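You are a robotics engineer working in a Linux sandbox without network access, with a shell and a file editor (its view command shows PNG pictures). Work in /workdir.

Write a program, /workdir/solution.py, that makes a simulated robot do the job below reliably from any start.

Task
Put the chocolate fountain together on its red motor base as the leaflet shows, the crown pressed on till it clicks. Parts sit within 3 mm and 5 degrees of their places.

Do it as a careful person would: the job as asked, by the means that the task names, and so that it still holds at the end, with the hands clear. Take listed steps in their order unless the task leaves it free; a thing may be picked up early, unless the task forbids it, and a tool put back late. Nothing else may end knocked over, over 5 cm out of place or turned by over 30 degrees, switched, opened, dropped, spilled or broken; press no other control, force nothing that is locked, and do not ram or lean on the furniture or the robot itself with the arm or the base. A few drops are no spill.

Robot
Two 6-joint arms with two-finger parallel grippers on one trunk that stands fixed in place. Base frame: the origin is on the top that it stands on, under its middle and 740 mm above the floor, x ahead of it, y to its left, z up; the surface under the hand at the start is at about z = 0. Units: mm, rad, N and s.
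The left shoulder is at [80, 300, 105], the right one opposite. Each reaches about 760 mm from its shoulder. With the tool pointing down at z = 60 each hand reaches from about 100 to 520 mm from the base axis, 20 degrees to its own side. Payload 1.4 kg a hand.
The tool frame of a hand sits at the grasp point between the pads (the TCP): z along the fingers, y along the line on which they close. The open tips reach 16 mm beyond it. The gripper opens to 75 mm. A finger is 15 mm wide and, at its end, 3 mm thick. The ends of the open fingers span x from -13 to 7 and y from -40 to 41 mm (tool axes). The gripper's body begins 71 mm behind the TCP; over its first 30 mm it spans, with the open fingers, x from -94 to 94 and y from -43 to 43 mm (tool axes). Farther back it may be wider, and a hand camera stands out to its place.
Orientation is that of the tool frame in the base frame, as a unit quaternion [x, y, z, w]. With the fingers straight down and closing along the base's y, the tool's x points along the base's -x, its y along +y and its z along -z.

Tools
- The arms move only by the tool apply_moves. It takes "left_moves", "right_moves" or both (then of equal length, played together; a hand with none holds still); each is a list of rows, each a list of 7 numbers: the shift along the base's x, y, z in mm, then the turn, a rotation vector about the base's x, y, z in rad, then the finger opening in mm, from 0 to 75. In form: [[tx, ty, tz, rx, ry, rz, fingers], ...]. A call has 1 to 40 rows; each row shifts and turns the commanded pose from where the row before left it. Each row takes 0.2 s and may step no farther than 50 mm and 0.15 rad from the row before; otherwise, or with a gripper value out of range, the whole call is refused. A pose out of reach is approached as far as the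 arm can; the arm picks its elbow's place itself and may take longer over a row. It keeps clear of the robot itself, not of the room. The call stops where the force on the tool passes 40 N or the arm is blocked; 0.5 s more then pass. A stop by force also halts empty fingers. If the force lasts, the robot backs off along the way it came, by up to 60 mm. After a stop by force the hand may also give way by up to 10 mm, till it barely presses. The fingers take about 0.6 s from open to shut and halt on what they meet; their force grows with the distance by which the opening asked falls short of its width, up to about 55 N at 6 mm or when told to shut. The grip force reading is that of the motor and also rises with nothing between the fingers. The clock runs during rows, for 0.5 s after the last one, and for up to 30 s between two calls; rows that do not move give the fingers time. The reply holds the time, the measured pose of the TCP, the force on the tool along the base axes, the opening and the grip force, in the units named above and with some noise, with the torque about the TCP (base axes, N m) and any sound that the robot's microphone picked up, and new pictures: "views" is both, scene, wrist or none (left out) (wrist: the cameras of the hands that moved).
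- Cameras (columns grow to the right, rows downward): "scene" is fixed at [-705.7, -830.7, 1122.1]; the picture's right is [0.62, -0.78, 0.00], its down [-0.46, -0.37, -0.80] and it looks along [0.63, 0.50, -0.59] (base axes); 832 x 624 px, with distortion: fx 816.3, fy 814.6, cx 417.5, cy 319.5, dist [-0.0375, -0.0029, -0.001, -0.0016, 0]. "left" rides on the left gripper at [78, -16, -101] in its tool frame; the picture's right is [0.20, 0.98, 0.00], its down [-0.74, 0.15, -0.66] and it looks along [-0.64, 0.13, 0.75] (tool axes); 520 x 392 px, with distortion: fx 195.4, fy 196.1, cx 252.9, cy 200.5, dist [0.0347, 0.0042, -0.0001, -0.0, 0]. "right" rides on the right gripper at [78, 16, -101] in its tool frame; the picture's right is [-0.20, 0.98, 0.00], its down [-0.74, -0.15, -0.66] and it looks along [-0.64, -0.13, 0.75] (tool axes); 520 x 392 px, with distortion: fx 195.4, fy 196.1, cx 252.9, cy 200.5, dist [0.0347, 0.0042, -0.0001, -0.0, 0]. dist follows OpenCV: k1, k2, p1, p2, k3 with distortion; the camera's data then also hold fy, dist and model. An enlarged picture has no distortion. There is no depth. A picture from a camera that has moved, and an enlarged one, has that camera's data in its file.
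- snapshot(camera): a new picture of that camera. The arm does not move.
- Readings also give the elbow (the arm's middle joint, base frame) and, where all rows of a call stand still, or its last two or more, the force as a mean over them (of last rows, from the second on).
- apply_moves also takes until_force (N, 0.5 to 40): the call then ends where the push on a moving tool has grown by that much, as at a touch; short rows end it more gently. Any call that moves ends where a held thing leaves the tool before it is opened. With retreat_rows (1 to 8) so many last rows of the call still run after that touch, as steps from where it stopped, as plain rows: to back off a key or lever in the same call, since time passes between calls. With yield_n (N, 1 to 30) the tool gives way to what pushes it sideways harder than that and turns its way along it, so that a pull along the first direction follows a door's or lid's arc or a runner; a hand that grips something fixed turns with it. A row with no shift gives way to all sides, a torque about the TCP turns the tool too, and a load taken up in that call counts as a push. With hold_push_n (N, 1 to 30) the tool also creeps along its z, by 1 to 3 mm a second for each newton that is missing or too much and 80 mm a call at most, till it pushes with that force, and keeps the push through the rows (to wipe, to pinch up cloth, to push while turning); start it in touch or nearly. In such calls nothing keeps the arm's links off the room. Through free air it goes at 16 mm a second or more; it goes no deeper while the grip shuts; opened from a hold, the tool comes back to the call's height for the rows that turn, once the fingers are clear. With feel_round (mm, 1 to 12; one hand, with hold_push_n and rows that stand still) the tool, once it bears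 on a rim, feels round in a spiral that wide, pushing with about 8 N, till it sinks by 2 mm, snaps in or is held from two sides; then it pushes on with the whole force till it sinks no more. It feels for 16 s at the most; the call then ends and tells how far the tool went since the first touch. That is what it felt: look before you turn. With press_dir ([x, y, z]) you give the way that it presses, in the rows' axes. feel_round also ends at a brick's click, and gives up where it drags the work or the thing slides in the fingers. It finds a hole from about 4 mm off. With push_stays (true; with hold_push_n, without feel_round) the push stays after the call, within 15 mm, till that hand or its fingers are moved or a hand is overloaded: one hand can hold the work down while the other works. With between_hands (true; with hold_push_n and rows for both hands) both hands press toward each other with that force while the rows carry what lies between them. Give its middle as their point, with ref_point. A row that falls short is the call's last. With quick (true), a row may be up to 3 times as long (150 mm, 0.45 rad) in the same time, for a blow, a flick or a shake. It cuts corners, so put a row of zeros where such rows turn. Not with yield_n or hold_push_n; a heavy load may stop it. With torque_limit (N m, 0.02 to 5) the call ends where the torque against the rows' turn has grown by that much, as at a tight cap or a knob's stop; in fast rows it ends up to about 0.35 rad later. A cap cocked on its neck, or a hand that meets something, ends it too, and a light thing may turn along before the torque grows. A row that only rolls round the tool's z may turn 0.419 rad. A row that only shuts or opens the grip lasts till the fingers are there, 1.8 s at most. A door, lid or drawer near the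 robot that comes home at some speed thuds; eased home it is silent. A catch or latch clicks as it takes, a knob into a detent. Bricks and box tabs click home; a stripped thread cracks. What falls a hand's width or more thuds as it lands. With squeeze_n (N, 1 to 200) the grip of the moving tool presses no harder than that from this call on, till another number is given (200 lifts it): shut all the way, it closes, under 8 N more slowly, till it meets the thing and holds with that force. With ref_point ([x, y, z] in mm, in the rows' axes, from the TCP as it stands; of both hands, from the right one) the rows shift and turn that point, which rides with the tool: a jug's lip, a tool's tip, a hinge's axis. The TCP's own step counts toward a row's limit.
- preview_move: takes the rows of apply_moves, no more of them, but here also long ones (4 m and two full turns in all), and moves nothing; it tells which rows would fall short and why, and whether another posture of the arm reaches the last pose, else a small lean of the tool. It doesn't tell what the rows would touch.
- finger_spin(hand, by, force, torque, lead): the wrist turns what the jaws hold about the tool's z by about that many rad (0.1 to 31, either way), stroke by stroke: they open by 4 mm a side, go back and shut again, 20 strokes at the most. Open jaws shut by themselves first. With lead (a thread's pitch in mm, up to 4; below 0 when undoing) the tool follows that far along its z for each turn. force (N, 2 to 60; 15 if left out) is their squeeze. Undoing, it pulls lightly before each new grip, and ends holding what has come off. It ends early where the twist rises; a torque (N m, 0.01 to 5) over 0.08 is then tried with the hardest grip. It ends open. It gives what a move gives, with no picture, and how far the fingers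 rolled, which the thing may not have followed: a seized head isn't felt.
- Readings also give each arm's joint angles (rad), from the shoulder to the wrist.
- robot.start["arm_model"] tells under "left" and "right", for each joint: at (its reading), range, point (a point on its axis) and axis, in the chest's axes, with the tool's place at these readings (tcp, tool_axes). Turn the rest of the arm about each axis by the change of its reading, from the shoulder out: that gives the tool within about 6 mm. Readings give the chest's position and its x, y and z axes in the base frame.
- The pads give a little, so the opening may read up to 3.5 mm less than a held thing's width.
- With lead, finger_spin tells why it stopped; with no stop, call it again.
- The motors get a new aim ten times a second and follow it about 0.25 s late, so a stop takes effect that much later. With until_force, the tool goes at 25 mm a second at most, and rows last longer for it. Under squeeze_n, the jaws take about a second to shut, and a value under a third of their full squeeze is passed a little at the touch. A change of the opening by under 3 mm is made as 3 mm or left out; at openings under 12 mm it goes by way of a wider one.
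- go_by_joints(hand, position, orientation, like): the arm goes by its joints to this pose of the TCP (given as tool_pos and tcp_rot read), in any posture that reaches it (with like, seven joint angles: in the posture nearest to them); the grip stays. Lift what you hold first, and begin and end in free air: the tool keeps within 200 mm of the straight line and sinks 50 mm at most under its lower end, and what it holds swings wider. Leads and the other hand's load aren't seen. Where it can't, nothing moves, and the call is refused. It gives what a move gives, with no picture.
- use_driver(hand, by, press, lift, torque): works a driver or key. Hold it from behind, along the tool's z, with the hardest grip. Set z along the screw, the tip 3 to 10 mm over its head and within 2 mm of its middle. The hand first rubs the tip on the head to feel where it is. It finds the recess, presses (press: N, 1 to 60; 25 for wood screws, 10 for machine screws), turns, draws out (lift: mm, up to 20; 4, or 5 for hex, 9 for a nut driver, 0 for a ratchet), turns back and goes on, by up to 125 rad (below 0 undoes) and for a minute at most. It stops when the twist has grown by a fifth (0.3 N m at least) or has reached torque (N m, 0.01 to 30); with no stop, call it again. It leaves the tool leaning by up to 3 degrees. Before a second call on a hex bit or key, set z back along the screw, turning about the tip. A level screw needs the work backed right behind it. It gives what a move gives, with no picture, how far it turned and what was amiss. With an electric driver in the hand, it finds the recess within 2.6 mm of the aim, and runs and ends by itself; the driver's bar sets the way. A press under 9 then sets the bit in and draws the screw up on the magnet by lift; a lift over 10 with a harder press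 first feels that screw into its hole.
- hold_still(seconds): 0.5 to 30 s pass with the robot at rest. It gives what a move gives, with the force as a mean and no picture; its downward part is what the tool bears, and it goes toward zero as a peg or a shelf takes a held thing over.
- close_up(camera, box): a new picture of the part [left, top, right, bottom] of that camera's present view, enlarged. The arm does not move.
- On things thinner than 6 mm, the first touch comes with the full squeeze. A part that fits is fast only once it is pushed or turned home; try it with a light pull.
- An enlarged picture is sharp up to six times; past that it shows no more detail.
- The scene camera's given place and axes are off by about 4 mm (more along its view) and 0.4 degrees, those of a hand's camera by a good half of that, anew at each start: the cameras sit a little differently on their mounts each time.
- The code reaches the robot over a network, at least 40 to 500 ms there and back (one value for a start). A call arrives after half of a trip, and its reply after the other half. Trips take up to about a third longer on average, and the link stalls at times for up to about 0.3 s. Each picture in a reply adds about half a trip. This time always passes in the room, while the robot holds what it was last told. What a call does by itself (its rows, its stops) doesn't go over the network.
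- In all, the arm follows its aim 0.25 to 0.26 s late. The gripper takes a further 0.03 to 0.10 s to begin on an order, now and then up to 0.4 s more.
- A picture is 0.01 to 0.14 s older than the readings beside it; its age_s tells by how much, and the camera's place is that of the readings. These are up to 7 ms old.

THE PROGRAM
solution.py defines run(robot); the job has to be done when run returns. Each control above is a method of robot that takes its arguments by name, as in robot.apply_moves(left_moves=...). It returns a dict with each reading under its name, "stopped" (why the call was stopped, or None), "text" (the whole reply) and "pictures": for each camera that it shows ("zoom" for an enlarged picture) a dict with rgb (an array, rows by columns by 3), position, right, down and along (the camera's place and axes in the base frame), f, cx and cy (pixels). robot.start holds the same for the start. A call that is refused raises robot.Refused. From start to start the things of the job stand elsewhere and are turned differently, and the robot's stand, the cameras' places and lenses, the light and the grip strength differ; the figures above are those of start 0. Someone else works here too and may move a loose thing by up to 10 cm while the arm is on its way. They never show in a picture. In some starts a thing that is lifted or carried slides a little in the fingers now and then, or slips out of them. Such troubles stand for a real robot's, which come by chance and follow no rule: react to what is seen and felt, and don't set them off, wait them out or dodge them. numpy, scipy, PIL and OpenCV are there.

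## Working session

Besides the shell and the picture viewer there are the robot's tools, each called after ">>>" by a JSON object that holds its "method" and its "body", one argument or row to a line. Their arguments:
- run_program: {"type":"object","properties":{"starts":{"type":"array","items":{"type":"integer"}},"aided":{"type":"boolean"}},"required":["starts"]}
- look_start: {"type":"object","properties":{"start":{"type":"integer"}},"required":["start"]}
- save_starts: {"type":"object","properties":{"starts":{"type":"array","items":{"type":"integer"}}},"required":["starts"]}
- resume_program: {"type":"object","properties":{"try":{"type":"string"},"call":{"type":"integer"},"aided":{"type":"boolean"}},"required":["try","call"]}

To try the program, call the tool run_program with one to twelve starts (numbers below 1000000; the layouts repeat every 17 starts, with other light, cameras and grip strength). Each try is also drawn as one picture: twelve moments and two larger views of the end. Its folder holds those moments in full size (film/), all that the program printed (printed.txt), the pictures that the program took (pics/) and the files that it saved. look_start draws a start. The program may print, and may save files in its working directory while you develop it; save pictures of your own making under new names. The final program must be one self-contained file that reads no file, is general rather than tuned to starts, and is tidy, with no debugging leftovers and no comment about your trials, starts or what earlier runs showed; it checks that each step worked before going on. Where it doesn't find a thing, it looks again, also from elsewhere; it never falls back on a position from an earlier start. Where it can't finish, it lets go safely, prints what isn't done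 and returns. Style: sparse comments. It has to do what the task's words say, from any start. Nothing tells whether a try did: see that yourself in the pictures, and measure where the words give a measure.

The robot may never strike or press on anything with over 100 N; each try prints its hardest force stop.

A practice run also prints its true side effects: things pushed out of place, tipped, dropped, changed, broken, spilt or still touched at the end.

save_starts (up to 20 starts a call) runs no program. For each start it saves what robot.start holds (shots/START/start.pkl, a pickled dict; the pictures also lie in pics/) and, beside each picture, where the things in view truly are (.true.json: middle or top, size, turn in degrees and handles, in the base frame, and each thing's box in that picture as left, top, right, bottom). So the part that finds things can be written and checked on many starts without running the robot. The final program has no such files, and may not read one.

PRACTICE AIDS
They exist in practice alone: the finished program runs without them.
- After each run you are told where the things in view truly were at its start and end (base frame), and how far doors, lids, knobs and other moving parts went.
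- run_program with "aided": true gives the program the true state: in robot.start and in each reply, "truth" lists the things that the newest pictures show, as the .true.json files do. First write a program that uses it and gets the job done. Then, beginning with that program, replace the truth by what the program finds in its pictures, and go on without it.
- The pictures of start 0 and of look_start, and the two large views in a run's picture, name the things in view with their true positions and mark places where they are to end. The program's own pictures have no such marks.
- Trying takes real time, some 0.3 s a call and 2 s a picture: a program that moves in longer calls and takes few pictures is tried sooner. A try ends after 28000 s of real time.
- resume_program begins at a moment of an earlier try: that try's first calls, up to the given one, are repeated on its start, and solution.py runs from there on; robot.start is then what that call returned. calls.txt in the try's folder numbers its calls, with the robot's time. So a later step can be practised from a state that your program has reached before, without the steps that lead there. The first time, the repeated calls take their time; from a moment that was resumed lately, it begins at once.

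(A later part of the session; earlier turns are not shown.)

View /workdir/runs/002_start0/pics/001_zoom.png

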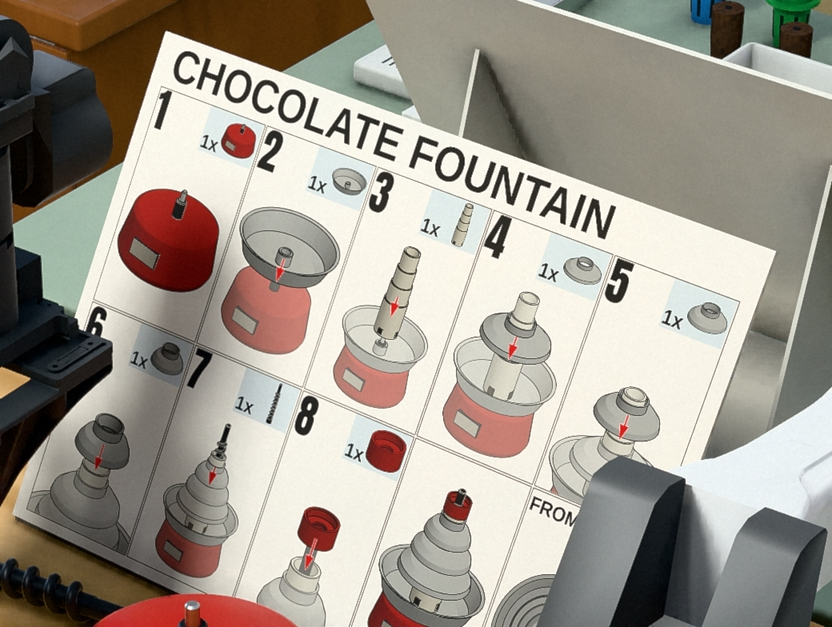

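View /workdir/runs/002_start0/pics/005_zoom.png

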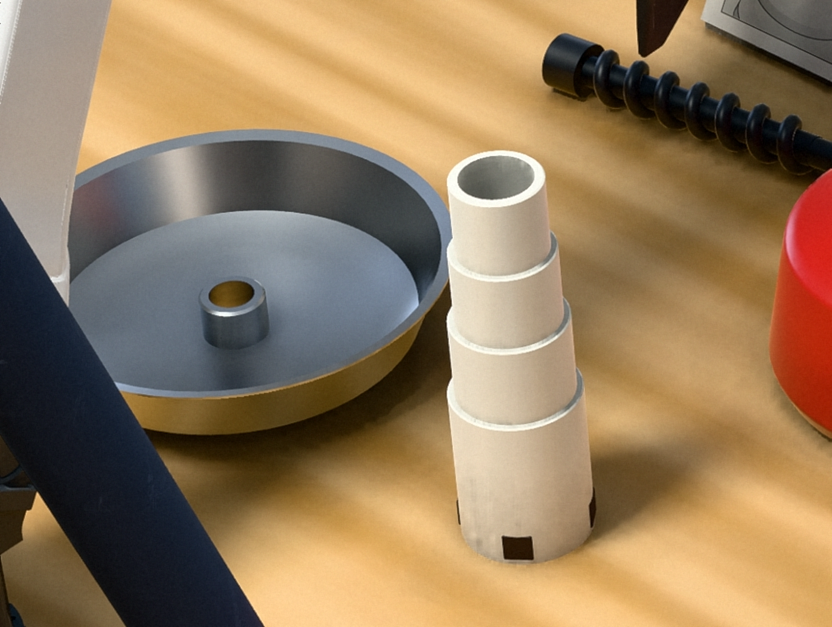

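View /workdir/runs/002_start0/pics/006_zoom.png

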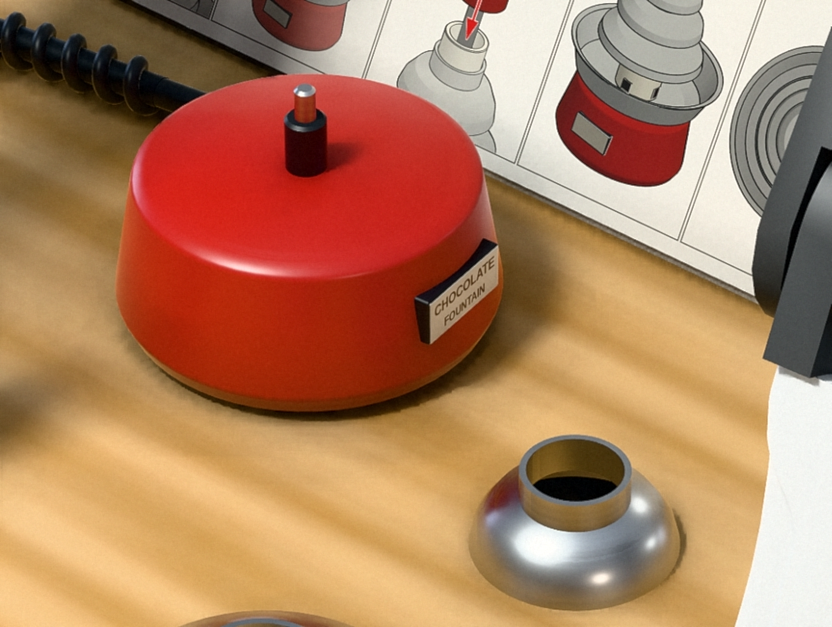

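View /workdir/runs/002_start0/pics/008_zoom.png

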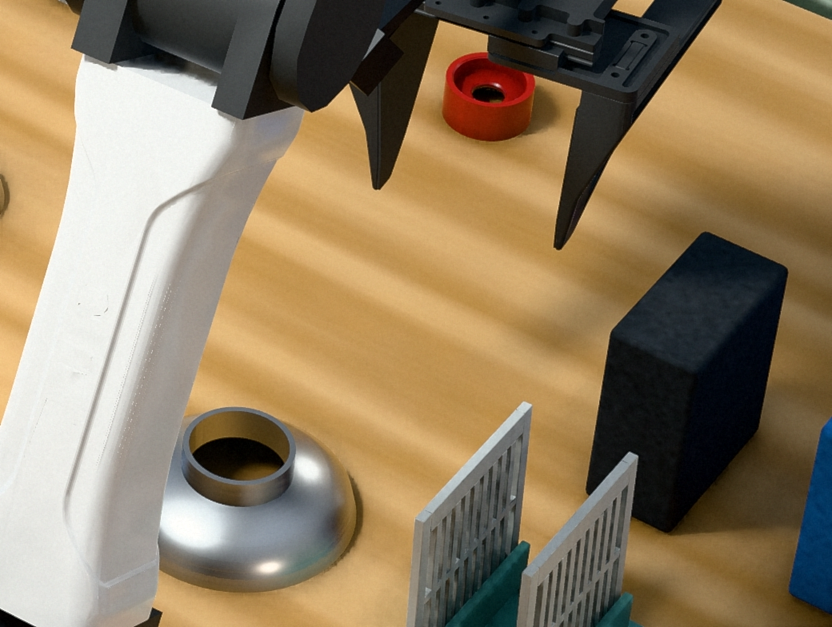

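```bash
cd /workdir; cat > lay.py <<'EOF'
import json, pickle, numpy as np, glob
from PIL import Image
ims=[]
for s in range(17):
    d=pickle.load(open(f'shots/{s}/start.pkl','rb'))
    T={}
    for c in ['scene','left','right']:
        for t in json.load(open(f'shots/{s}/pics/000_{c}.true.json'))['things']:
            T.setdefault(t['name'],t)
    print('start',s, d['pictures']['scene']['position'], d['pictures']['scene']['f'], d['chest position'], d['left_tool_pos'],d['right_tool_pos'])
    for n,t in T.items():
        print('    ',n,t['centre'],t['size'],t['yaw'],t['tilt'],t['foot_top_z'])
    ims.append(d['pictures']['scene']['rgb'])
for k in range(0,17,4):
    a=ims[k:k+4]
    while len(a)<4: a.append(np.zeros_like(a[0]))
    Image.fromarray(np.vstack([np.hstack(a[:2]),np.hstack(a[2:])])).save(f'pics/lay{k//4}.png')
print(d['pictures']['left'].keys(), d['pictures']['scene'].keys())
EOF
python lay.py
```

```text
start 0 [-705.7 -830.7 1122.1] 816.3 [0.1, -0.1, 105.1] [397.0, 294.3, 117.3] [398.7, -293.8, 120.5]
     fountain motor base [421.0, 123.0, 51.0] [148.0, 148.0, 101.0] 3.0 0 [0.0, 101.0]
     fountain basin [263.0, 355.0, 19.0] [170.0, 170.0, 37.0] 56.0 0 [0.0, 37.0]
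     fountain tower [249.0, 188.0, 77.0] [49.0, 49.0, 154.0] 126.0 0 [0.0, 154.0]
     large fountain tier [222.0, -20.0, 17.0] [120.0, 120.0, 33.0] 34.0 0 [0.0, 33.0]
     medium fountain tier [294.0, -258.0, 17.0] [98.0, 98.0, 33.0] 140.0 0 [0.0, 33.0]
     small fountain tier [371.0, -41.0, 17.0] [76.0, 76.0, 33.0] 116.0 0 [0.0, 33.0]
     fountain auger [477.0, 298.0, 11.0] [23.0, 22.0, 160.0] 7.0 90 [-4.0, 25.0]
     fountain crown [577.0, -210.0, 10.0] [40.0, 40.0, 20.0] 4.0 0 [0.0, 20.0]
     black filter foam [425.0, -385.0, 45.0] [39.0, 79.0, 90.0] -90.0 0 [0.0, 90.0]
     filter grid [285.0, -366.0, 50.0] [4.0, 80.0, 90.0] -90.0 2 [5.0, 95.0]
     drip stand [285.0, -415.0, 13.0] [130.0, 96.0, 26.0] -90.0 0 [0.0, 26.0]
     blue filter foam [425.0, -475.0, 45.0] [39.0, 79.0, 90.0] -90.0 0 [0.0, 90.0]
     filter impeller [285.0, -459.0, 27.0] [29.0, 29.0, 43.0] -90.0 0 [5.0, 48.0]
     chocolate fountain leaflet [624.0, 145.0, 133.0] [420.0, 193.0, 265.0] -91.0 0 [0.0, 265.0]
     carbon cartridge [425.0, -560.0, 45.0] [31.0, 79.0, 90.0] -90.0 0 [0.0, 90.0]
start 1 [ -722.5 -1028.3  1118.3] 816.3 [0.0, 0.1, 105.1] [160.6, 538.4, 119.7] [398.6, -295.1, 121.1]
     fountain motor base [306.0, 423.0, 51.0] [148.0, 148.0, 101.0] -97.0 0 [0.0, 101.0]
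     fountain basin [188.0, 643.0, 19.0] [170.0, 170.0, 37.0] 29.0 0 [0.0, 37.0]
     fountain tower [466.0, 373.0, 77.0] [49.0, 49.0, 154.0] 22.0 0 [0.0, 154.0]
     large fountain tier [359.0, 217.0, 17.0] [120.0, 120.0, 33.0] -101.0 0 [0.0, 33.0]
     medium fountain tier [90.0, 121.0, 17.0] [98.0, 98.0, 33.0] -155.0 0 [0.0, 33.0]
     small fountain tier [338.0, 84.0, 17.0] [76.0, 76.0, 33.0] 72.0 0 [0.0, 33.0]
     fountain auger [387.0, 683.0, 11.0] [23.0, 22.0, 160.0] -36.0 90 [-4.0, 25.0]
     fountain crown [464.0, 252.0, 10.0] [40.0, 40.0, 20.0] 89.0 0 [0.0, 20.0]
     carbon cartridge [425.0, -260.0, 45.0] [31.0, 79.0, 90.0] -90.0 0 [0.0, 90.0]
     blue filter foam [425.0, -175.0, 45.0] [39.0, 79.0, 90.0] -90.0 0 [0.0, 90.0]
     filter case [285.0, -340.0, 60.0] [238.0, 90.0, 120.0] -90.0 0 [0.0, 120.0]
     filter lid [425.0, -455.0, 28.0] [238.0, 90.0, 56.0] -90.0 0 [0.0, 56.0]
     black filter foam [425.0, -85.0, 45.0] [39.0, 79.0, 90.0] -90.0 0 [0.0, 90.0]
     filter grid [285.0, -111.0, 50.0] [4.0, 80.0, 90.0] -90.0 2 [5.0, 95.0]
     aquarium filter leaflet [631.0, -340.0, 133.0] [420.0, 193.0, 265.0] -90.0 0 [0.0, 265.0]
     drip stand [285.0, -115.0, 13.0] [130.0, 96.0, 26.0] -90.0 0 [0.0, 26.0]
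start 2 [-221.9 -346.7  825.8] 706.4 [-0.0, -0.0, 105.1] [397.0, 294.6, 115.2] [399.8, -295.2, 119.9]
     fountain motor base [387.0, 240.0, 51.0] [148.0, 148.0, 101.0] -108.0 0 [0.0, 101.0]
     fountain basin [218.0, 485.0, 19.0] [170.0, 170.0, 37.0] 122.0 0 [0.0, 37.0]
     fountain tower [334.0, 63.0, 77.0] [49.0, 49.0, 154.0] 170.0 0 [0.0, 154.0]
     large fountain tier [198.0, 61.0, 17.0] [120.0, 120.0, 33.0] 104.0 0 [0.0, 33.0]
     medium fountain tier [218.0, -104.0, 17.0] [98.0, 98.0, 33.0] -7.0 0 [0.0, 33.0]
     small fountain tier [440.0, 49.0, 17.0] [76.0, 76.0, 33.0] 155.0 0 [0.0, 33.0]
     fountain auger [454.0, 460.0, 11.0] [23.0, 22.0, 160.0] 15.0 90 [-4.0, 25.0]
     fountain crown [332.0, -148.0, 10.0] [40.0, 40.0, 20.0] 56.0 0 [0.0, 20.0]
     black filter foam [425.0, -285.0, 45.0] [39.0, 79.0, 90.0] -90.0 0 [0.0, 90.0]
     blue filter foam [425.0, -375.0, 45.0] [39.0, 79.0, 90.0] -90.0 0 [0.0, 90.0]
     filter grid [285.0, -311.0, 50.0] [4.0, 80.0, 90.0] -90.0 2 [5.0, 95.0]
     filter impeller [285.0, -359.0, 27.0] [29.0, 29.0, 43.0] -90.0 0 [5.0, 48.0]
     drip stand [285.0, -315.0, 13.0] [130.0, 96.0, 26.0] -90.0 0 [0.0, 26.0]
     carbon cartridge [425.0, -460.0, 45.0] [31.0, 79.0, 90.0] -90.0 0 [0.0, 90.0]
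     chocolate fountain leaflet [628.0, 273.0, 133.0] [420.0, 193.0, 265.0] -87.0 0 [0.0, 265.0]
start 3 [ -88.8   68.6 1053.6] 780.5 [0.0, -0.1, 104.9] [398.1, 294.2, 117.2] [396.1, -295.3, 122.7]
     fountain motor base [211.0, 12.0, 51.0] [148.0, 148.0, 101.0] 1.0 0 [0.0, 101.0]
     fountain basin [227.0, 270.0, 19.0] [170.0, 170.0, 37.0] -90.0 0 [0.0, 37.0]
     fountain tower [413.0, -91.0, 77.0] [49.0, 49.0, 154.0] -48.0 0 [0.0, 154.0]
     large fountain tier [159.0, -162.0, 17.0] [120.0, 120.0, 33.0] -151.0 0 [0.0, 33.0]
     medium fountain tier [291.0, -350.0, 17.0] [98.0, 98.0, 33.0] 37.0 0 [0.0, 33.0]
     small fountain tier [507.0, -297.0, 17.0] [76.0, 76.0, 33.0] -107.0 0 [0.0, 33.0]
     fountain auger [441.0, 290.0, 11.0] [23.0, 22.0, 160.0] -11.0 90 [-4.0, 25.0]
     fountain crown [408.0, -361.0, 10.0] [40.0, 40.0, 20.0] -14.0 0 [0.0, 20.0]
     black filter foam [425.0, -485.0, 45.0] [39.0, 79.0, 90.0] -90.0 0 [0.0, 90.0]
     filter grid [285.0, -466.0, 50.0] [4.0, 80.0, 90.0] -90.0 2 [5.0, 95.0]
     drip stand [285.0, -515.0, 13.0] [130.0, 96.0, 26.0] -90.0 0 [0.0, 26.0]
     blue filter foam [425.0, -575.0, 45.0] [39.0, 79.0, 90.0] -90.0 0 [0.0, 90.0]
     filter impeller [285.0, -559.0, 27.0] [29.0, 29.0, 43.0] -90.0 0 [5.0, 48.0]
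     chocolate fountain leaflet [622.0, 50.0, 133.0] [420.0, 193.0, 265.0] -86.0 0 [0.0, 265.0]
     carbon cartridge [425.0, -660.0, 45.0] [31.0, 79.0, 90.0] -90.0 0 [0.0, 90.0]
start 4 [-392.8 -607.1 1006.9] 816.3 [0.1, 0.3, 105.0] [397.8, 294.6, 116.0] [397.1, -294.8, 120.9]
     fountain motor base [275.0, 188.0, 51.0] [148.0, 148.0, 101.0] 153.0 0 [0.0, 101.0]
     fountain basin [326.0, 415.0, 19.0] [170.0, 170.0, 37.0] -5.0 0 [0.0, 37.0]
     fountain tower [434.0, 88.0, 77.0] [49.0, 49.0, 154.0] -167.0 0 [0.0, 154.0]
     large fountain tier [239.0, -90.0, 17.0] [120.0, 120.0, 33.0] -128.0 0 [0.0, 33.0]
     medium fountain tier [281.0, -264.0, 17.0] [98.0, 98.0, 33.0] -144.0 0 [0.0, 33.0]
     small fountain tier [510.0, -248.0, 17.0] [76.0, 76.0, 33.0] -8.0 0 [0.0, 33.0]
     fountain auger [457.0, 321.0, 11.0] [23.0, 22.0, 160.0] 0.0 90 [-4.0, 25.0]
     fountain crown [396.0, -87.0, 10.0] [40.0, 40.0, 20.0] 130.0 0 [0.0, 20.0]
     black filter foam [425.0, -385.0, 45.0] [39.0, 79.0, 90.0] -90.0 0 [0.0, 90.0]
     filter grid [285.0, -366.0, 50.0] [4.0, 80.0, 90.0] -90.0 2 [5.0, 95.0]
     drip stand [285.0, -415.0, 13.0] [130.0, 96.0, 26.0] -90.0 0 [0.0, 26.0]
     blue filter foam [425.0, -475.0, 45.0] [39.0, 79.0, 90.0] -90.0 0 [0.0, 90.0]
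     filter impeller [285.0, -459.0, 27.0] [29.0, 29.0, 43.0] -90.0 0 [5.0, 48.0]
     chocolate fountain leaflet [596.0, 136.0, 133.0] [420.0, 193.0, 265.0] -94.0 0 [0.0, 265.0]
     carbon cartridge [425.0, -560.0, 45.0] [31.0, 79.0, 90.0] -90.0 0 [0.0, 90.0]
start 5 [-555.9 -624.7  874.5] 816.3 [0.1, 0.1, 105.0] [399.2, 293.8, 115.5] [398.3, -294.8, 120.7]
     fountain motor base [297.0, 206.0, 51.0] [148.0, 148.0, 101.0] -19.0 0 [0.0, 101.0]
     fountain basin [306.0, 479.0, 19.0] [170.0, 170.0, 37.0] -27.0 0 [0.0, 37.0]
     fountain tower [422.0, 65.0, 77.0] [49.0, 49.0, 154.0] 73.0 0 [0.0, 154.0]
     large fountain tier [234.0, 14.0, 17.0] [120.0, 120.0, 33.0] 58.0 0 [0.0, 33.0]
     medium fountain tier [200.0, -166.0, 17.0] [98.0, 98.0, 33.0] 164.0 0 [0.0, 33.0]
     small fountain tier [487.0, -64.0, 17.0] [76.0, 76.0, 33.0] -21.0 0 [0.0, 33.0]
     fountain auger [464.0, 394.0, 11.0] [23.0, 22.0, 160.0] -11.0 90 [-4.0, 25.0]
     fountain crown [477.0, 146.0, 10.0] [40.0, 40.0, 20.0] 0.0 0 [0.0, 20.0]
     black filter foam [425.0, -285.0, 45.0] [39.0, 79.0, 90.0] -90.0 0 [0.0, 90.0]
     blue filter foam [425.0, -375.0, 45.0] [39.0, 79.0, 90.0] -90.0 0 [0.0, 90.0]
     filter grid [285.0, -311.0, 50.0] [4.0, 80.0, 90.0] -90.0 2 [5.0, 95.0]
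     filter impeller [285.0, -359.0, 27.0] [29.0, 29.0, 43.0] -90.0 0 [5.0, 48.0]
     drip stand [285.0, -315.0, 13.0] [130.0, 96.0, 26.0] -90.0 0 [0.0, 26.0]
     carbon cartridge [425.0, -460.0, 45.0] [31.0, 79.0, 90.0] -90.0 0 [0.0, 90.0]
     chocolate fountain leaflet [633.0, 261.0, 133.0] [420.0, 193.0, 265.0] -90.0 0 [0.0, 265.0]
start 6 [ -16.3 -418.6  892.5] 760.5 [0.1, -0.0, 105.0] [396.6, 295.2, 116.0] [398.9, -295.1, 120.6]
     fountain motor base [320.0, 220.0, 51.0] [148.0, 148.0, 101.0] -90.0 0 [0.0, 101.0]
     fountain basin [296.0, 444.0, 19.0] [170.0, 170.0, 37.0] 92.0 0 [0.0, 37.0]
     fountain tower [456.0, 123.0, 77.0] [49.0, 49.0, 154.0] -121.0 0 [0.0, 154.0]
     large fountain tier [106.0, 137.0, 17.0] [120.0, 120.0, 33.0] 159.0 0 [0.0, 33.0]
     medium fountain tier [213.0, -97.0, 17.0] [98.0, 98.0, 33.0] -169.0 0 [0.0, 33.0]
     small fountain tier [453.0, -23.0, 17.0] [76.0, 76.0, 33.0] -135.0 0 [0.0, 33.0]
     fountain auger [489.0, 395.0, 11.0] [23.0, 22.0, 160.0] 3.0 90 [-4.0, 25.0]
     fountain crown [287.0, 15.0, 10.0] [40.0, 40.0, 20.0] -1.0 0 [0.0, 20.0]
     black filter foam [425.0, -285.0, 45.0] [39.0, 79.0, 90.0] -90.0 0 [0.0, 90.0]
     blue filter foam [425.0, -375.0, 45.0] [39.0, 79.0, 90.0] -90.0 0 [0.0, 90.0]
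     filter grid [285.0, -311.0, 50.0] [4.0, 80.0, 90.0] -90.0 2 [5.0, 95.0]
     filter impeller [285.0, -359.0, 27.0] [29.0, 29.0, 43.0] -90.0 0 [5.0, 48.0]
     drip stand [285.0, -315.0, 13.0] [130.0, 96.0, 26.0] -90.0 0 [0.0, 26.0]
     carbon cartridge [425.0, -460.0, 45.0] [31.0, 79.0, 90.0] -90.0 0 [0.0, 90.0]
     chocolate fountain leaflet [633.0, 257.0, 133.0] [420.0, 193.0, 265.0] -88.0 0 [0.0, 265.0]
start 7 [-130.   364.1  840.9] 744.1 [-0.1, 0.0, 105.0] [398.4, 294.7, 117.6] [396.9, -294.1, 128.6]
     fountain motor base [320.0, -100.0, 51.0] [148.0, 148.0, 101.0] -92.0 0 [0.0, 101.0]
     fountain basin [220.0, 108.0, 19.0] [170.0, 170.0, 37.0] 25.0 0 [0.0, 37.0]
     fountain tower [302.0, -410.0, 77.0] [49.0, 49.0, 154.0] -2.0 0 [0.0, 154.0]
     large fountain tier [377.0, -266.0, 17.0] [120.0, 120.0, 33.0] 7.0 0 [0.0, 33.0]
     medium fountain tier [216.0, -299.0, 17.0] [98.0, 98.0, 33.0] -5.0 0 [0.0, 33.0]
     small fountain tier [561.0, -336.0, 17.0] [76.0, 76.0, 33.0] -58.0 0 [0.0, 33.0]
     fountain auger [455.0, 131.0, 11.0] [23.0, 22.0, 160.0] 1.0 90 [-4.0, 25.0]
     fountain crown [467.0, -135.0, 10.0] [40.0, 40.0, 20.0] 13.0 0 [0.0, 20.0]
     black filter foam [425.0, -585.0, 45.0] [39.0, 79.0, 90.0] -90.0 0 [0.0, 90.0]
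     chocolate fountain leaflet [618.0, -23.0, 133.0] [420.0, 193.0, 265.0] -87.0 0 [0.0, 265.0]
     drip stand [285.0, -615.0, 13.0] [130.0, 96.0, 26.0] -90.0 0 [0.0, 26.0]
     blue filter foam [425.0, -675.0, 45.0] [39.0, 79.0, 90.0] -90.0 0 [0.0, 90.0]
start 8 [-684.7 -902.2 1194.6] 816.3 [-0.1, -0.2, 105.1] [397.3, 294.4, 114.3] [399.5, -294.4, 119.2]
     fountain motor base [379.0, 229.0, 51.0] [148.0, 148.0, 101.0] -86.0 0 [0.0, 101.0]
     fountain basin [278.0, 442.0, 19.0] [170.0, 170.0, 37.0] -151.0 0 [0.0, 37.0]
     fountain tower [206.0, 162.0, 77.0] [49.0, 49.0, 154.0] 111.0 0 [0.0, 154.0]
     large fountain tier [181.0, 22.0, 17.0] [120.0, 120.0, 33.0] -34.0 0 [0.0, 33.0]
     medium fountain tier [129.0, -151.0, 17.0] [98.0, 98.0, 33.0] 90.0 0 [0.0, 33.0]
     small fountain tier [359.0, -43.0, 17.0] [76.0, 76.0, 33.0] -21.0 0 [0.0, 33.0]
     fountain auger [448.0, 413.0, 11.0] [23.0, 22.0, 160.0] -6.0 90 [-4.0, 25.0]
     fountain crown [390.0, -187.0, 10.0] [40.0, 40.0, 20.0] 118.0 0 [0.0, 20.0]
     black filter foam [425.0, -285.0, 45.0] [39.0, 79.0, 90.0] -90.0 0 [0.0, 90.0]
     blue filter foam [425.0, -375.0, 45.0] [39.0, 79.0, 90.0] -90.0 0 [0.0, 90.0]
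     filter grid [285.0, -311.0, 50.0] [4.0, 80.0, 90.0] -90.0 2 [5.0, 95.0]
     filter impeller [285.0, -359.0, 27.0] [29.0, 29.0, 43.0] -90.0 0 [5.0, 48.0]
     drip stand [285.0, -315.0, 13.0] [130.0, 96.0, 26.0] -90.0 0 [0.0, 26.0]
     carbon cartridge [425.0, -460.0, 45.0] [31.0, 79.0, 90.0] -90.0 0 [0.0, 90.0]
     chocolate fountain leaflet [632.0, 166.0, 133.0] [420.0, 193.0, 265.0] -89.0 0 [0.0, 265.0]
start 9 [-106.7 -450.   903.8] 779.8 [-0.1, -0.1, 105.1] [397.5, 295.2, 115.1] [398.1, -295.0, 119.8]
     fountain motor base [289.0, 127.0, 51.0] [148.0, 148.0, 101.0] 166.0 0 [0.0, 101.0]
     fountain basin [249.0, 360.0, 19.0] [170.0, 170.0, 37.0] 79.0 0 [0.0, 37.0]
     fountain tower [121.0, 86.0, 77.0] [49.0, 49.0, 154.0] 8.0 0 [0.0, 154.0]
     large fountain tier [140.0, -55.0, 17.0] [120.0, 120.0, 33.0] 100.0 0 [0.0, 33.0]
     medium fountain tier [198.0, -225.0, 17.0] [98.0, 98.0, 33.0] 111.0 0 [0.0, 33.0]
     small fountain tier [348.0, -170.0, 17.0] [76.0, 76.0, 33.0] -166.0 0 [0.0, 33.0]
     fountain auger [413.0, 319.0, 11.0] [23.0, 22.0, 160.0] -4.0 90 [-4.0, 25.0]
     fountain crown [372.0, -308.0, 10.0] [40.0, 40.0, 20.0] -169.0 0 [0.0, 20.0]
     black filter foam [375.0, -385.0, 45.0] [39.0, 79.0, 90.0] -90.0 0 [0.0, 90.0]
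     filter grid [235.0, -366.0, 50.0] [4.0, 80.0, 90.0] -90.0 2 [5.0, 95.0]
     blue filter foam [375.0, -475.0, 45.0] [39.0, 79.0, 90.0] -90.0 0 [0.0, 90.0]
     drip stand [235.0, -415.0, 13.0] [130.0, 96.0, 26.0] -90.0 0 [0.0, 26.0]
     chocolate fountain leaflet [567.0, 121.0, 133.0] [420.0, 193.0, 265.0] -92.0 0 [0.0, 265.0]
     carbon cartridge [375.0, -560.0, 45.0] [31.0, 79.0, 90.0] -90.0 0 [0.0, 90.0]
     aquarium filter leaflet [581.0, -640.0, 133.0] [420.0, 193.0, 265.0] -90.0 0 [0.0, 265.0]
start 10 [ -53.6 -105.2 1409.9] 747.3 [-0.0, -0.0, 105.0] [391.9, 296.3, 112.0] [399.0, -294.9, 127.4]
     fountain motor base [209.0, 227.0, 51.0] [148.0, 148.0, 101.0] -77.0 0 [0.0, 101.0]
     fountain basin [243.0, 477.0, 19.0] [170.0, 170.0, 37.0] -93.0 0 [0.0, 37.0]
     fountain tower [175.0, -124.0, 77.0] [49.0, 49.0, 154.0] -3.0 0 [0.0, 154.0]
     large fountain tier [428.0, 160.0, 17.0] [120.0, 120.0, 33.0] 7.0 0 [0.0, 33.0]
     medium fountain tier [292.0, -92.0, 17.0] [98.0, 98.0, 33.0] 94.0 0 [0.0, 33.0]
     small fountain tier [478.0, -29.0, 17.0] [76.0, 76.0, 33.0] 109.0 0 [0.0, 33.0]
     fountain auger [392.0, 364.0, 11.0] [23.0, 22.0, 160.0] -2.0 90 [-4.0, 25.0]
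     fountain crown [438.0, -179.0, 10.0] [40.0, 40.0, 20.0] 62.0 0 [0.0, 20.0]
     black filter foam [425.0, -285.0, 45.0] [39.0, 79.0, 90.0] -90.0 0 [0.0, 90.0]
     blue filter foam [425.0, -375.0, 45.0] [39.0, 79.0, 90.0] -90.0 0 [0.0, 90.0]
     filter grid [285.0, -311.0, 50.0] [4.0, 80.0, 90.0] -90.0 2 [5.0, 95.0]
     filter impeller [285.0, -359.0, 27.0] [29.0, 29.0, 43.0] -90.0 0 [5.0, 48.0]
     drip stand [285.0, -315.0, 13.0] [130.0, 96.0, 26.0] -90.0 0 [0.0, 26.0]
     carbon cartridge [425.0, -460.0, 45.0] [31.0, 79.0, 90.0] -90.0 0 [0.0, 90.0]
     chocolate fountain leaflet [636.0, 291.0, 133.0] [420.0, 193.0, 265.0] -89.0 0 [0.0, 265.0]
start 11 [  -7.9  242.9 1079.6] 735.5 [0.0, -0.0, 105.0] [398.7, 295.0, 116.3] [398.3, -294.6, 120.1]
     fountain motor base [229.0, 237.0, 51.0] [148.0, 148.0, 101.0] -37.0 0 [0.0, 101.0]
     fountain basin [157.0, 478.0, 19.0] [170.0, 170.0, 37.0] -122.0 0 [0.0, 37.0]
     fountain tower [417.0, 96.0, 77.0] [49.0, 49.0, 154.0] -101.0 0 [0.0, 154.0]
     large fountain tier [249.0, 49.0, 17.0] [120.0, 120.0, 33.0] -93.0 0 [0.0, 33.0]
     medium fountain tier [436.0, -14.0, 17.0] [98.0, 98.0, 33.0] 64.0 0 [0.0, 33.0]
     small fountain tier [561.0, -205.0, 17.0] [76.0, 76.0, 33.0] 123.0 0 [0.0, 33.0]
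     fountain auger [374.0, 497.0, 11.0] [23.0, 22.0, 160.0] 20.0 90 [-4.0, 25.0]
     fountain crown [407.0, 190.0, 10.0] [40.0, 40.0, 20.0] -117.0 0 [0.0, 20.0]
     black filter foam [425.0, -285.0, 45.0] [39.0, 79.0, 90.0] -90.0 0 [0.0, 90.0]
     blue filter foam [425.0, -375.0, 45.0] [39.0, 79.0, 90.0] -90.0 0 [0.0, 90.0]
     filter grid [285.0, -311.0, 50.0] [4.0, 80.0, 90.0] -90.0 2 [5.0, 95.0]
     filter impeller [285.0, -359.0, 27.0] [29.0, 29.0, 43.0] -90.0 0 [5.0, 48.0]
     drip stand [285.0, -315.0, 13.0] [130.0, 96.0, 26.0] -90.0 0 [0.0, 26.0]
     carbon cartridge [425.0, -460.0, 45.0] [31.0, 79.0, 90.0] -90.0 0 [0.0, 90.0]
     chocolate fountain leaflet [633.0, 234.0, 133.0] [420.0, 193.0, 265.0] -89.0 0 [0.0, 265.0]
start 12 [-155.1 -355.4  961.2] 685.4 [-0.0, -0.0, 105.0] [397.8, 294.2, 115.5] [397.9, -294.7, 120.1]
     fountain motor base [320.0, 123.0, 51.0] [148.0, 148.0, 101.0] 3.0 0 [0.0, 101.0]
     fountain basin [215.0, 364.0, 19.0] [170.0, 170.0, 37.0] -97.0 0 [0.0, 37.0]
     fountain tower [393.0, -181.0, 77.0] [49.0, 49.0, 154.0] 27.0 0 [0.0, 154.0]
     large fountain tier [157.0, 29.0, 17.0] [120.0, 120.0, 33.0] -83.0 0 [0.0, 33.0]
     medium fountain tier [92.0, -132.0, 17.0] [98.0, 98.0, 33.0] -128.0 0 [0.0, 33.0]
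     small fountain tier [327.0, -91.0, 17.0] [76.0, 76.0, 33.0] 86.0 0 [0.0, 33.0]
     fountain auger [459.0, 350.0, 11.0] [23.0, 22.0, 160.0] -25.0 90 [-4.0, 25.0]
     fountain crown [430.0, -42.0, 10.0] [40.0, 40.0, 20.0] 27.0 0 [0.0, 20.0]
     black filter foam [425.0, -385.0, 45.0] [39.0, 79.0, 90.0] -90.0 0 [0.0, 90.0]
     filter grid [285.0, -366.0, 50.0] [4.0, 80.0, 90.0] -90.0 2 [5.0, 95.0]
     drip stand [285.0, -415.0, 13.0] [130.0, 96.0, 26.0] -90.0 0 [0.0, 26.0]
     blue filter foam [425.0, -475.0, 45.0] [39.0, 79.0, 90.0] -90.0 0 [0.0, 90.0]
     filter impeller [285.0, -459.0, 27.0] [29.0, 29.0, 43.0] -90.0 0 [5.0, 48.0]
     chocolate fountain leaflet [635.0, 175.0, 133.0] [420.0, 193.0, 265.0] -87.0 0 [0.0, 265.0]
     carbon cartridge [425.0, -560.0, 45.0] [31.0, 79.0, 90.0] -90.0 0 [0.0, 90.0]
start 13 [-250.1  433.4  762.6] 792.4 [0.1, -0.2, 104.9] [397.7, 294.8, 115.0] [398.6, -294.7, 120.1]
     fountain motor base [327.0, -187.0, 51.0] [148.0, 148.0, 101.0] -89.0 0 [0.0, 101.0]
     fountain basin [221.0, 128.0, 19.0] [170.0, 170.0, 37.0] 169.0 0 [0.0, 37.0]
     fountain tower [202.0, -37.0, 77.0] [49.0, 49.0, 154.0] 54.0 0 [0.0, 154.0]
     large fountain tier [60.0, -134.0, 17.0] [120.0, 120.0, 33.0] -8.0 0 [0.0, 33.0]
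     medium fountain tier [219.0, -345.0, 17.0] [98.0, 98.0, 33.0] -177.0 0 [0.0, 33.0]
     small fountain tier [398.0, -359.0, 17.0] [76.0, 76.0, 33.0] -19.0 0 [0.0, 33.0]
     fountain auger [393.0, 111.0, 11.0] [23.0, 22.0, 160.0] -4.0 90 [-4.0, 25.0]
     fountain crown [291.0, -469.0, 10.0] [40.0, 40.0, 20.0] -148.0 0 [0.0, 20.0]
     black filter foam [325.0, -535.0, 45.0] [39.0, 79.0, 90.0] -90.0 0 [0.0, 90.0]
     chocolate fountain leaflet [533.0, -55.0, 133.0] [420.0, 193.0, 265.0] -90.0 0 [0.0, 265.0]
     filter grid [185.0, -516.0, 50.0] [4.0, 80.0, 90.0] -90.0 2 [5.0, 95.0]
     blue filter foam [325.0, -625.0, 45.0] [39.0, 79.0, 90.0] -90.0 0 [0.0, 90.0]
     drip stand [185.0, -565.0, 13.0] [130.0, 96.0, 26.0] -90.0 0 [0.0, 26.0]
     filter impeller [185.0, -609.0, 27.0] [29.0, 29.0, 43.0] -90.0 0 [5.0, 48.0]
     carbon cartridge [325.0, -710.0, 45.0] [31.0, 79.0, 90.0] -90.0 0 [0.0, 90.0]
start 14 [-262.2 1707.2  610.4] 816.3 [-0.1, 0.0, 104.9] [399.1, 294.4, 110.5] [400.6, -294.4, 119.7]
     fountain motor base [239.0, 235.0, 51.0] [148.0, 148.0, 101.0] -157.0 0 [0.0, 101.0]
     fountain basin [196.0, 520.0, 19.0] [170.0, 170.0, 37.0] -5.0 0 [0.0, 37.0]
     fountain tower [455.0, 302.0, 77.0] [49.0, 49.0, 154.0] -162.0 0 [0.0, 154.0]
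     large fountain tier [182.0, 18.0, 17.0] [120.0, 120.0, 33.0] -27.0 0 [0.0, 33.0]
     medium fountain tier [431.0, 54.0, 17.0] [98.0, 98.0, 33.0] -161.0 0 [0.0, 33.0]
     small fountain tier [384.0, -72.0, 17.0] [76.0, 76.0, 33.0] -80.0 0 [0.0, 33.0]
     fountain auger [360.0, 516.0, 11.0] [23.0, 22.0, 160.0] 3.0 90 [-4.0, 25.0]
     fountain crown [502.0, -72.0, 10.0] [40.0, 40.0, 20.0] -101.0 0 [0.0, 20.0]
     black filter foam [425.0, -285.0, 45.0] [39.0, 79.0, 90.0] -90.0 0 [0.0, 90.0]
     blue filter foam [425.0, -375.0, 45.0] [39.0, 79.0, 90.0] -90.0 0 [0.0, 90.0]
     filter grid [285.0, -311.0, 50.0] [4.0, 80.0, 90.0] -90.0 2 [5.0, 95.0]
     filter impeller [285.0, -359.0, 27.0] [29.0, 29.0, 43.0] -90.0 0 [5.0, 48.0]
     drip stand [285.0, -315.0, 13.0] [130.0, 96.0, 26.0] -90.0 0 [0.0, 26.0]
     carbon cartridge [425.0, -460.0, 45.0] [31.0, 79.0, 90.0] -90.0 0 [0.0, 90.0]
     chocolate fountain leaflet [625.0, 193.0, 133.0] [420.0, 193.0, 265.0] -90.0 0 [0.0, 265.0]
start 15 [  20.8 -393.3  891. ] 695.0 [-0.2, 0.1, 105.1] [397.2, 294.3, 115.6] [398.3, -294.8, 121.1]
     fountain motor base [328.0, 142.0, 51.0] [148.0, 148.0, 101.0] -76.0 0 [0.0, 101.0]
     fountain basin [277.0, 362.0, 19.0] [170.0, 170.0, 37.0] 103.0 0 [0.0, 37.0]
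     fountain tower [442.0, 3.0, 77.0] [49.0, 49.0, 154.0] -48.0 0 [0.0, 154.0]
     large fountain tier [154.0, -14.0, 17.0] [120.0, 120.0, 33.0] 88.0 0 [0.0, 33.0]
     medium fountain tier [251.0, -170.0, 17.0] [98.0, 98.0, 33.0] 167.0 0 [0.0, 33.0]
     small fountain tier [462.0, -131.0, 17.0] [76.0, 76.0, 33.0] -113.0 0 [0.0, 33.0]
     fountain auger [482.0, 209.0, 11.0] [23.0, 22.0, 160.0] -9.0 90 [-4.0, 25.0]
     black filter foam [425.0, -385.0, 45.0] [39.0, 79.0, 90.0] -90.0 0 [0.0, 90.0]
     filter grid [285.0, -366.0, 50.0] [4.0, 80.0, 90.0] -90.0 2 [5.0, 95.0]
     drip stand [285.0, -415.0, 13.0] [130.0, 96.0, 26.0] -90.0 0 [0.0, 26.0]
     blue filter foam [425.0, -475.0, 45.0] [39.0, 79.0, 90.0] -90.0 0 [0.0, 90.0]
     filter impeller [285.0, -459.0, 27.0] [29.0, 29.0, 43.0] -90.0 0 [5.0, 48.0]
     carbon cartridge [425.0, -560.0, 45.0] [31.0, 79.0, 90.0] -90.0 0 [0.0, 90.0]
     chocolate fountain leaflet [631.0, 95.0, 133.0] [420.0, 193.0, 265.0] -88.0 0 [0.0, 265.0]
     filter case [285.0, -640.0, 60.0] [238.0, 90.0, 120.0] -90.0 0 [0.0, 120.0]
start 16 [-227.7  784.1  942.3] 816.3 [-0.2, -0.1, 105.2] [397.2, 294.4, 115.1] [399.2, -294.3, 119.7]
     fountain motor base [231.0, -104.0, 51.0] [148.0, 148.0, 101.0] 81.0 0 [0.0, 101.0]
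     fountain basin [168.0, 133.0, 19.0] [170.0, 170.0, 37.0] -74.0 0 [0.0, 37.0]
     fountain tower [370.0, -102.0, 77.0] [49.0, 49.0, 154.0] -176.0 0 [0.0, 154.0]
     large fountain tier [196.0, -287.0, 17.0] [120.0, 120.0, 33.0] -104.0 0 [0.0, 33.0]
     medium fountain tier [436.0, -472.0, 17.0] [98.0, 98.0, 33.0] 149.0 0 [0.0, 33.0]
     small fountain tier [349.0, -258.0, 17.0] [76.0, 76.0, 33.0] -59.0 0 [0.0, 33.0]
     fountain auger [362.0, 125.0, 11.0] [23.0, 22.0, 160.0] 3.0 90 [-4.0, 25.0]
     fountain crown [242.0, -422.0, 10.0] [40.0, 40.0, 20.0] -1.0 0 [0.0, 20.0]
     chocolate fountain leaflet [580.0, -129.0, 133.0] [420.0, 193.0, 265.0] -92.0 0 [0.0, 265.0]
     black filter foam [375.0, -635.0, 45.0] [39.0, 79.0, 90.0] -90.0 0 [0.0, 90.0]
     filter grid [235.0, -616.0, 50.0] [4.0, 80.0, 90.0] -90.0 2 [5.0, 95.0]
     drip stand [235.0, -665.0, 13.0] [130.0, 96.0, 26.0] -90.0 0 [0.0, 26.0]
dict_keys(['position', 'right', 'down', 'along', 'f', 'cx', 'cy', 'fy', 'dist', 'model', 'age_s', 'rgb']) dict_keys(['position', 'right', 'down', 'along', 'f', 'cx', 'cy', 'fy', 'dist', 'model', 'age_s', 'rgb'])
```

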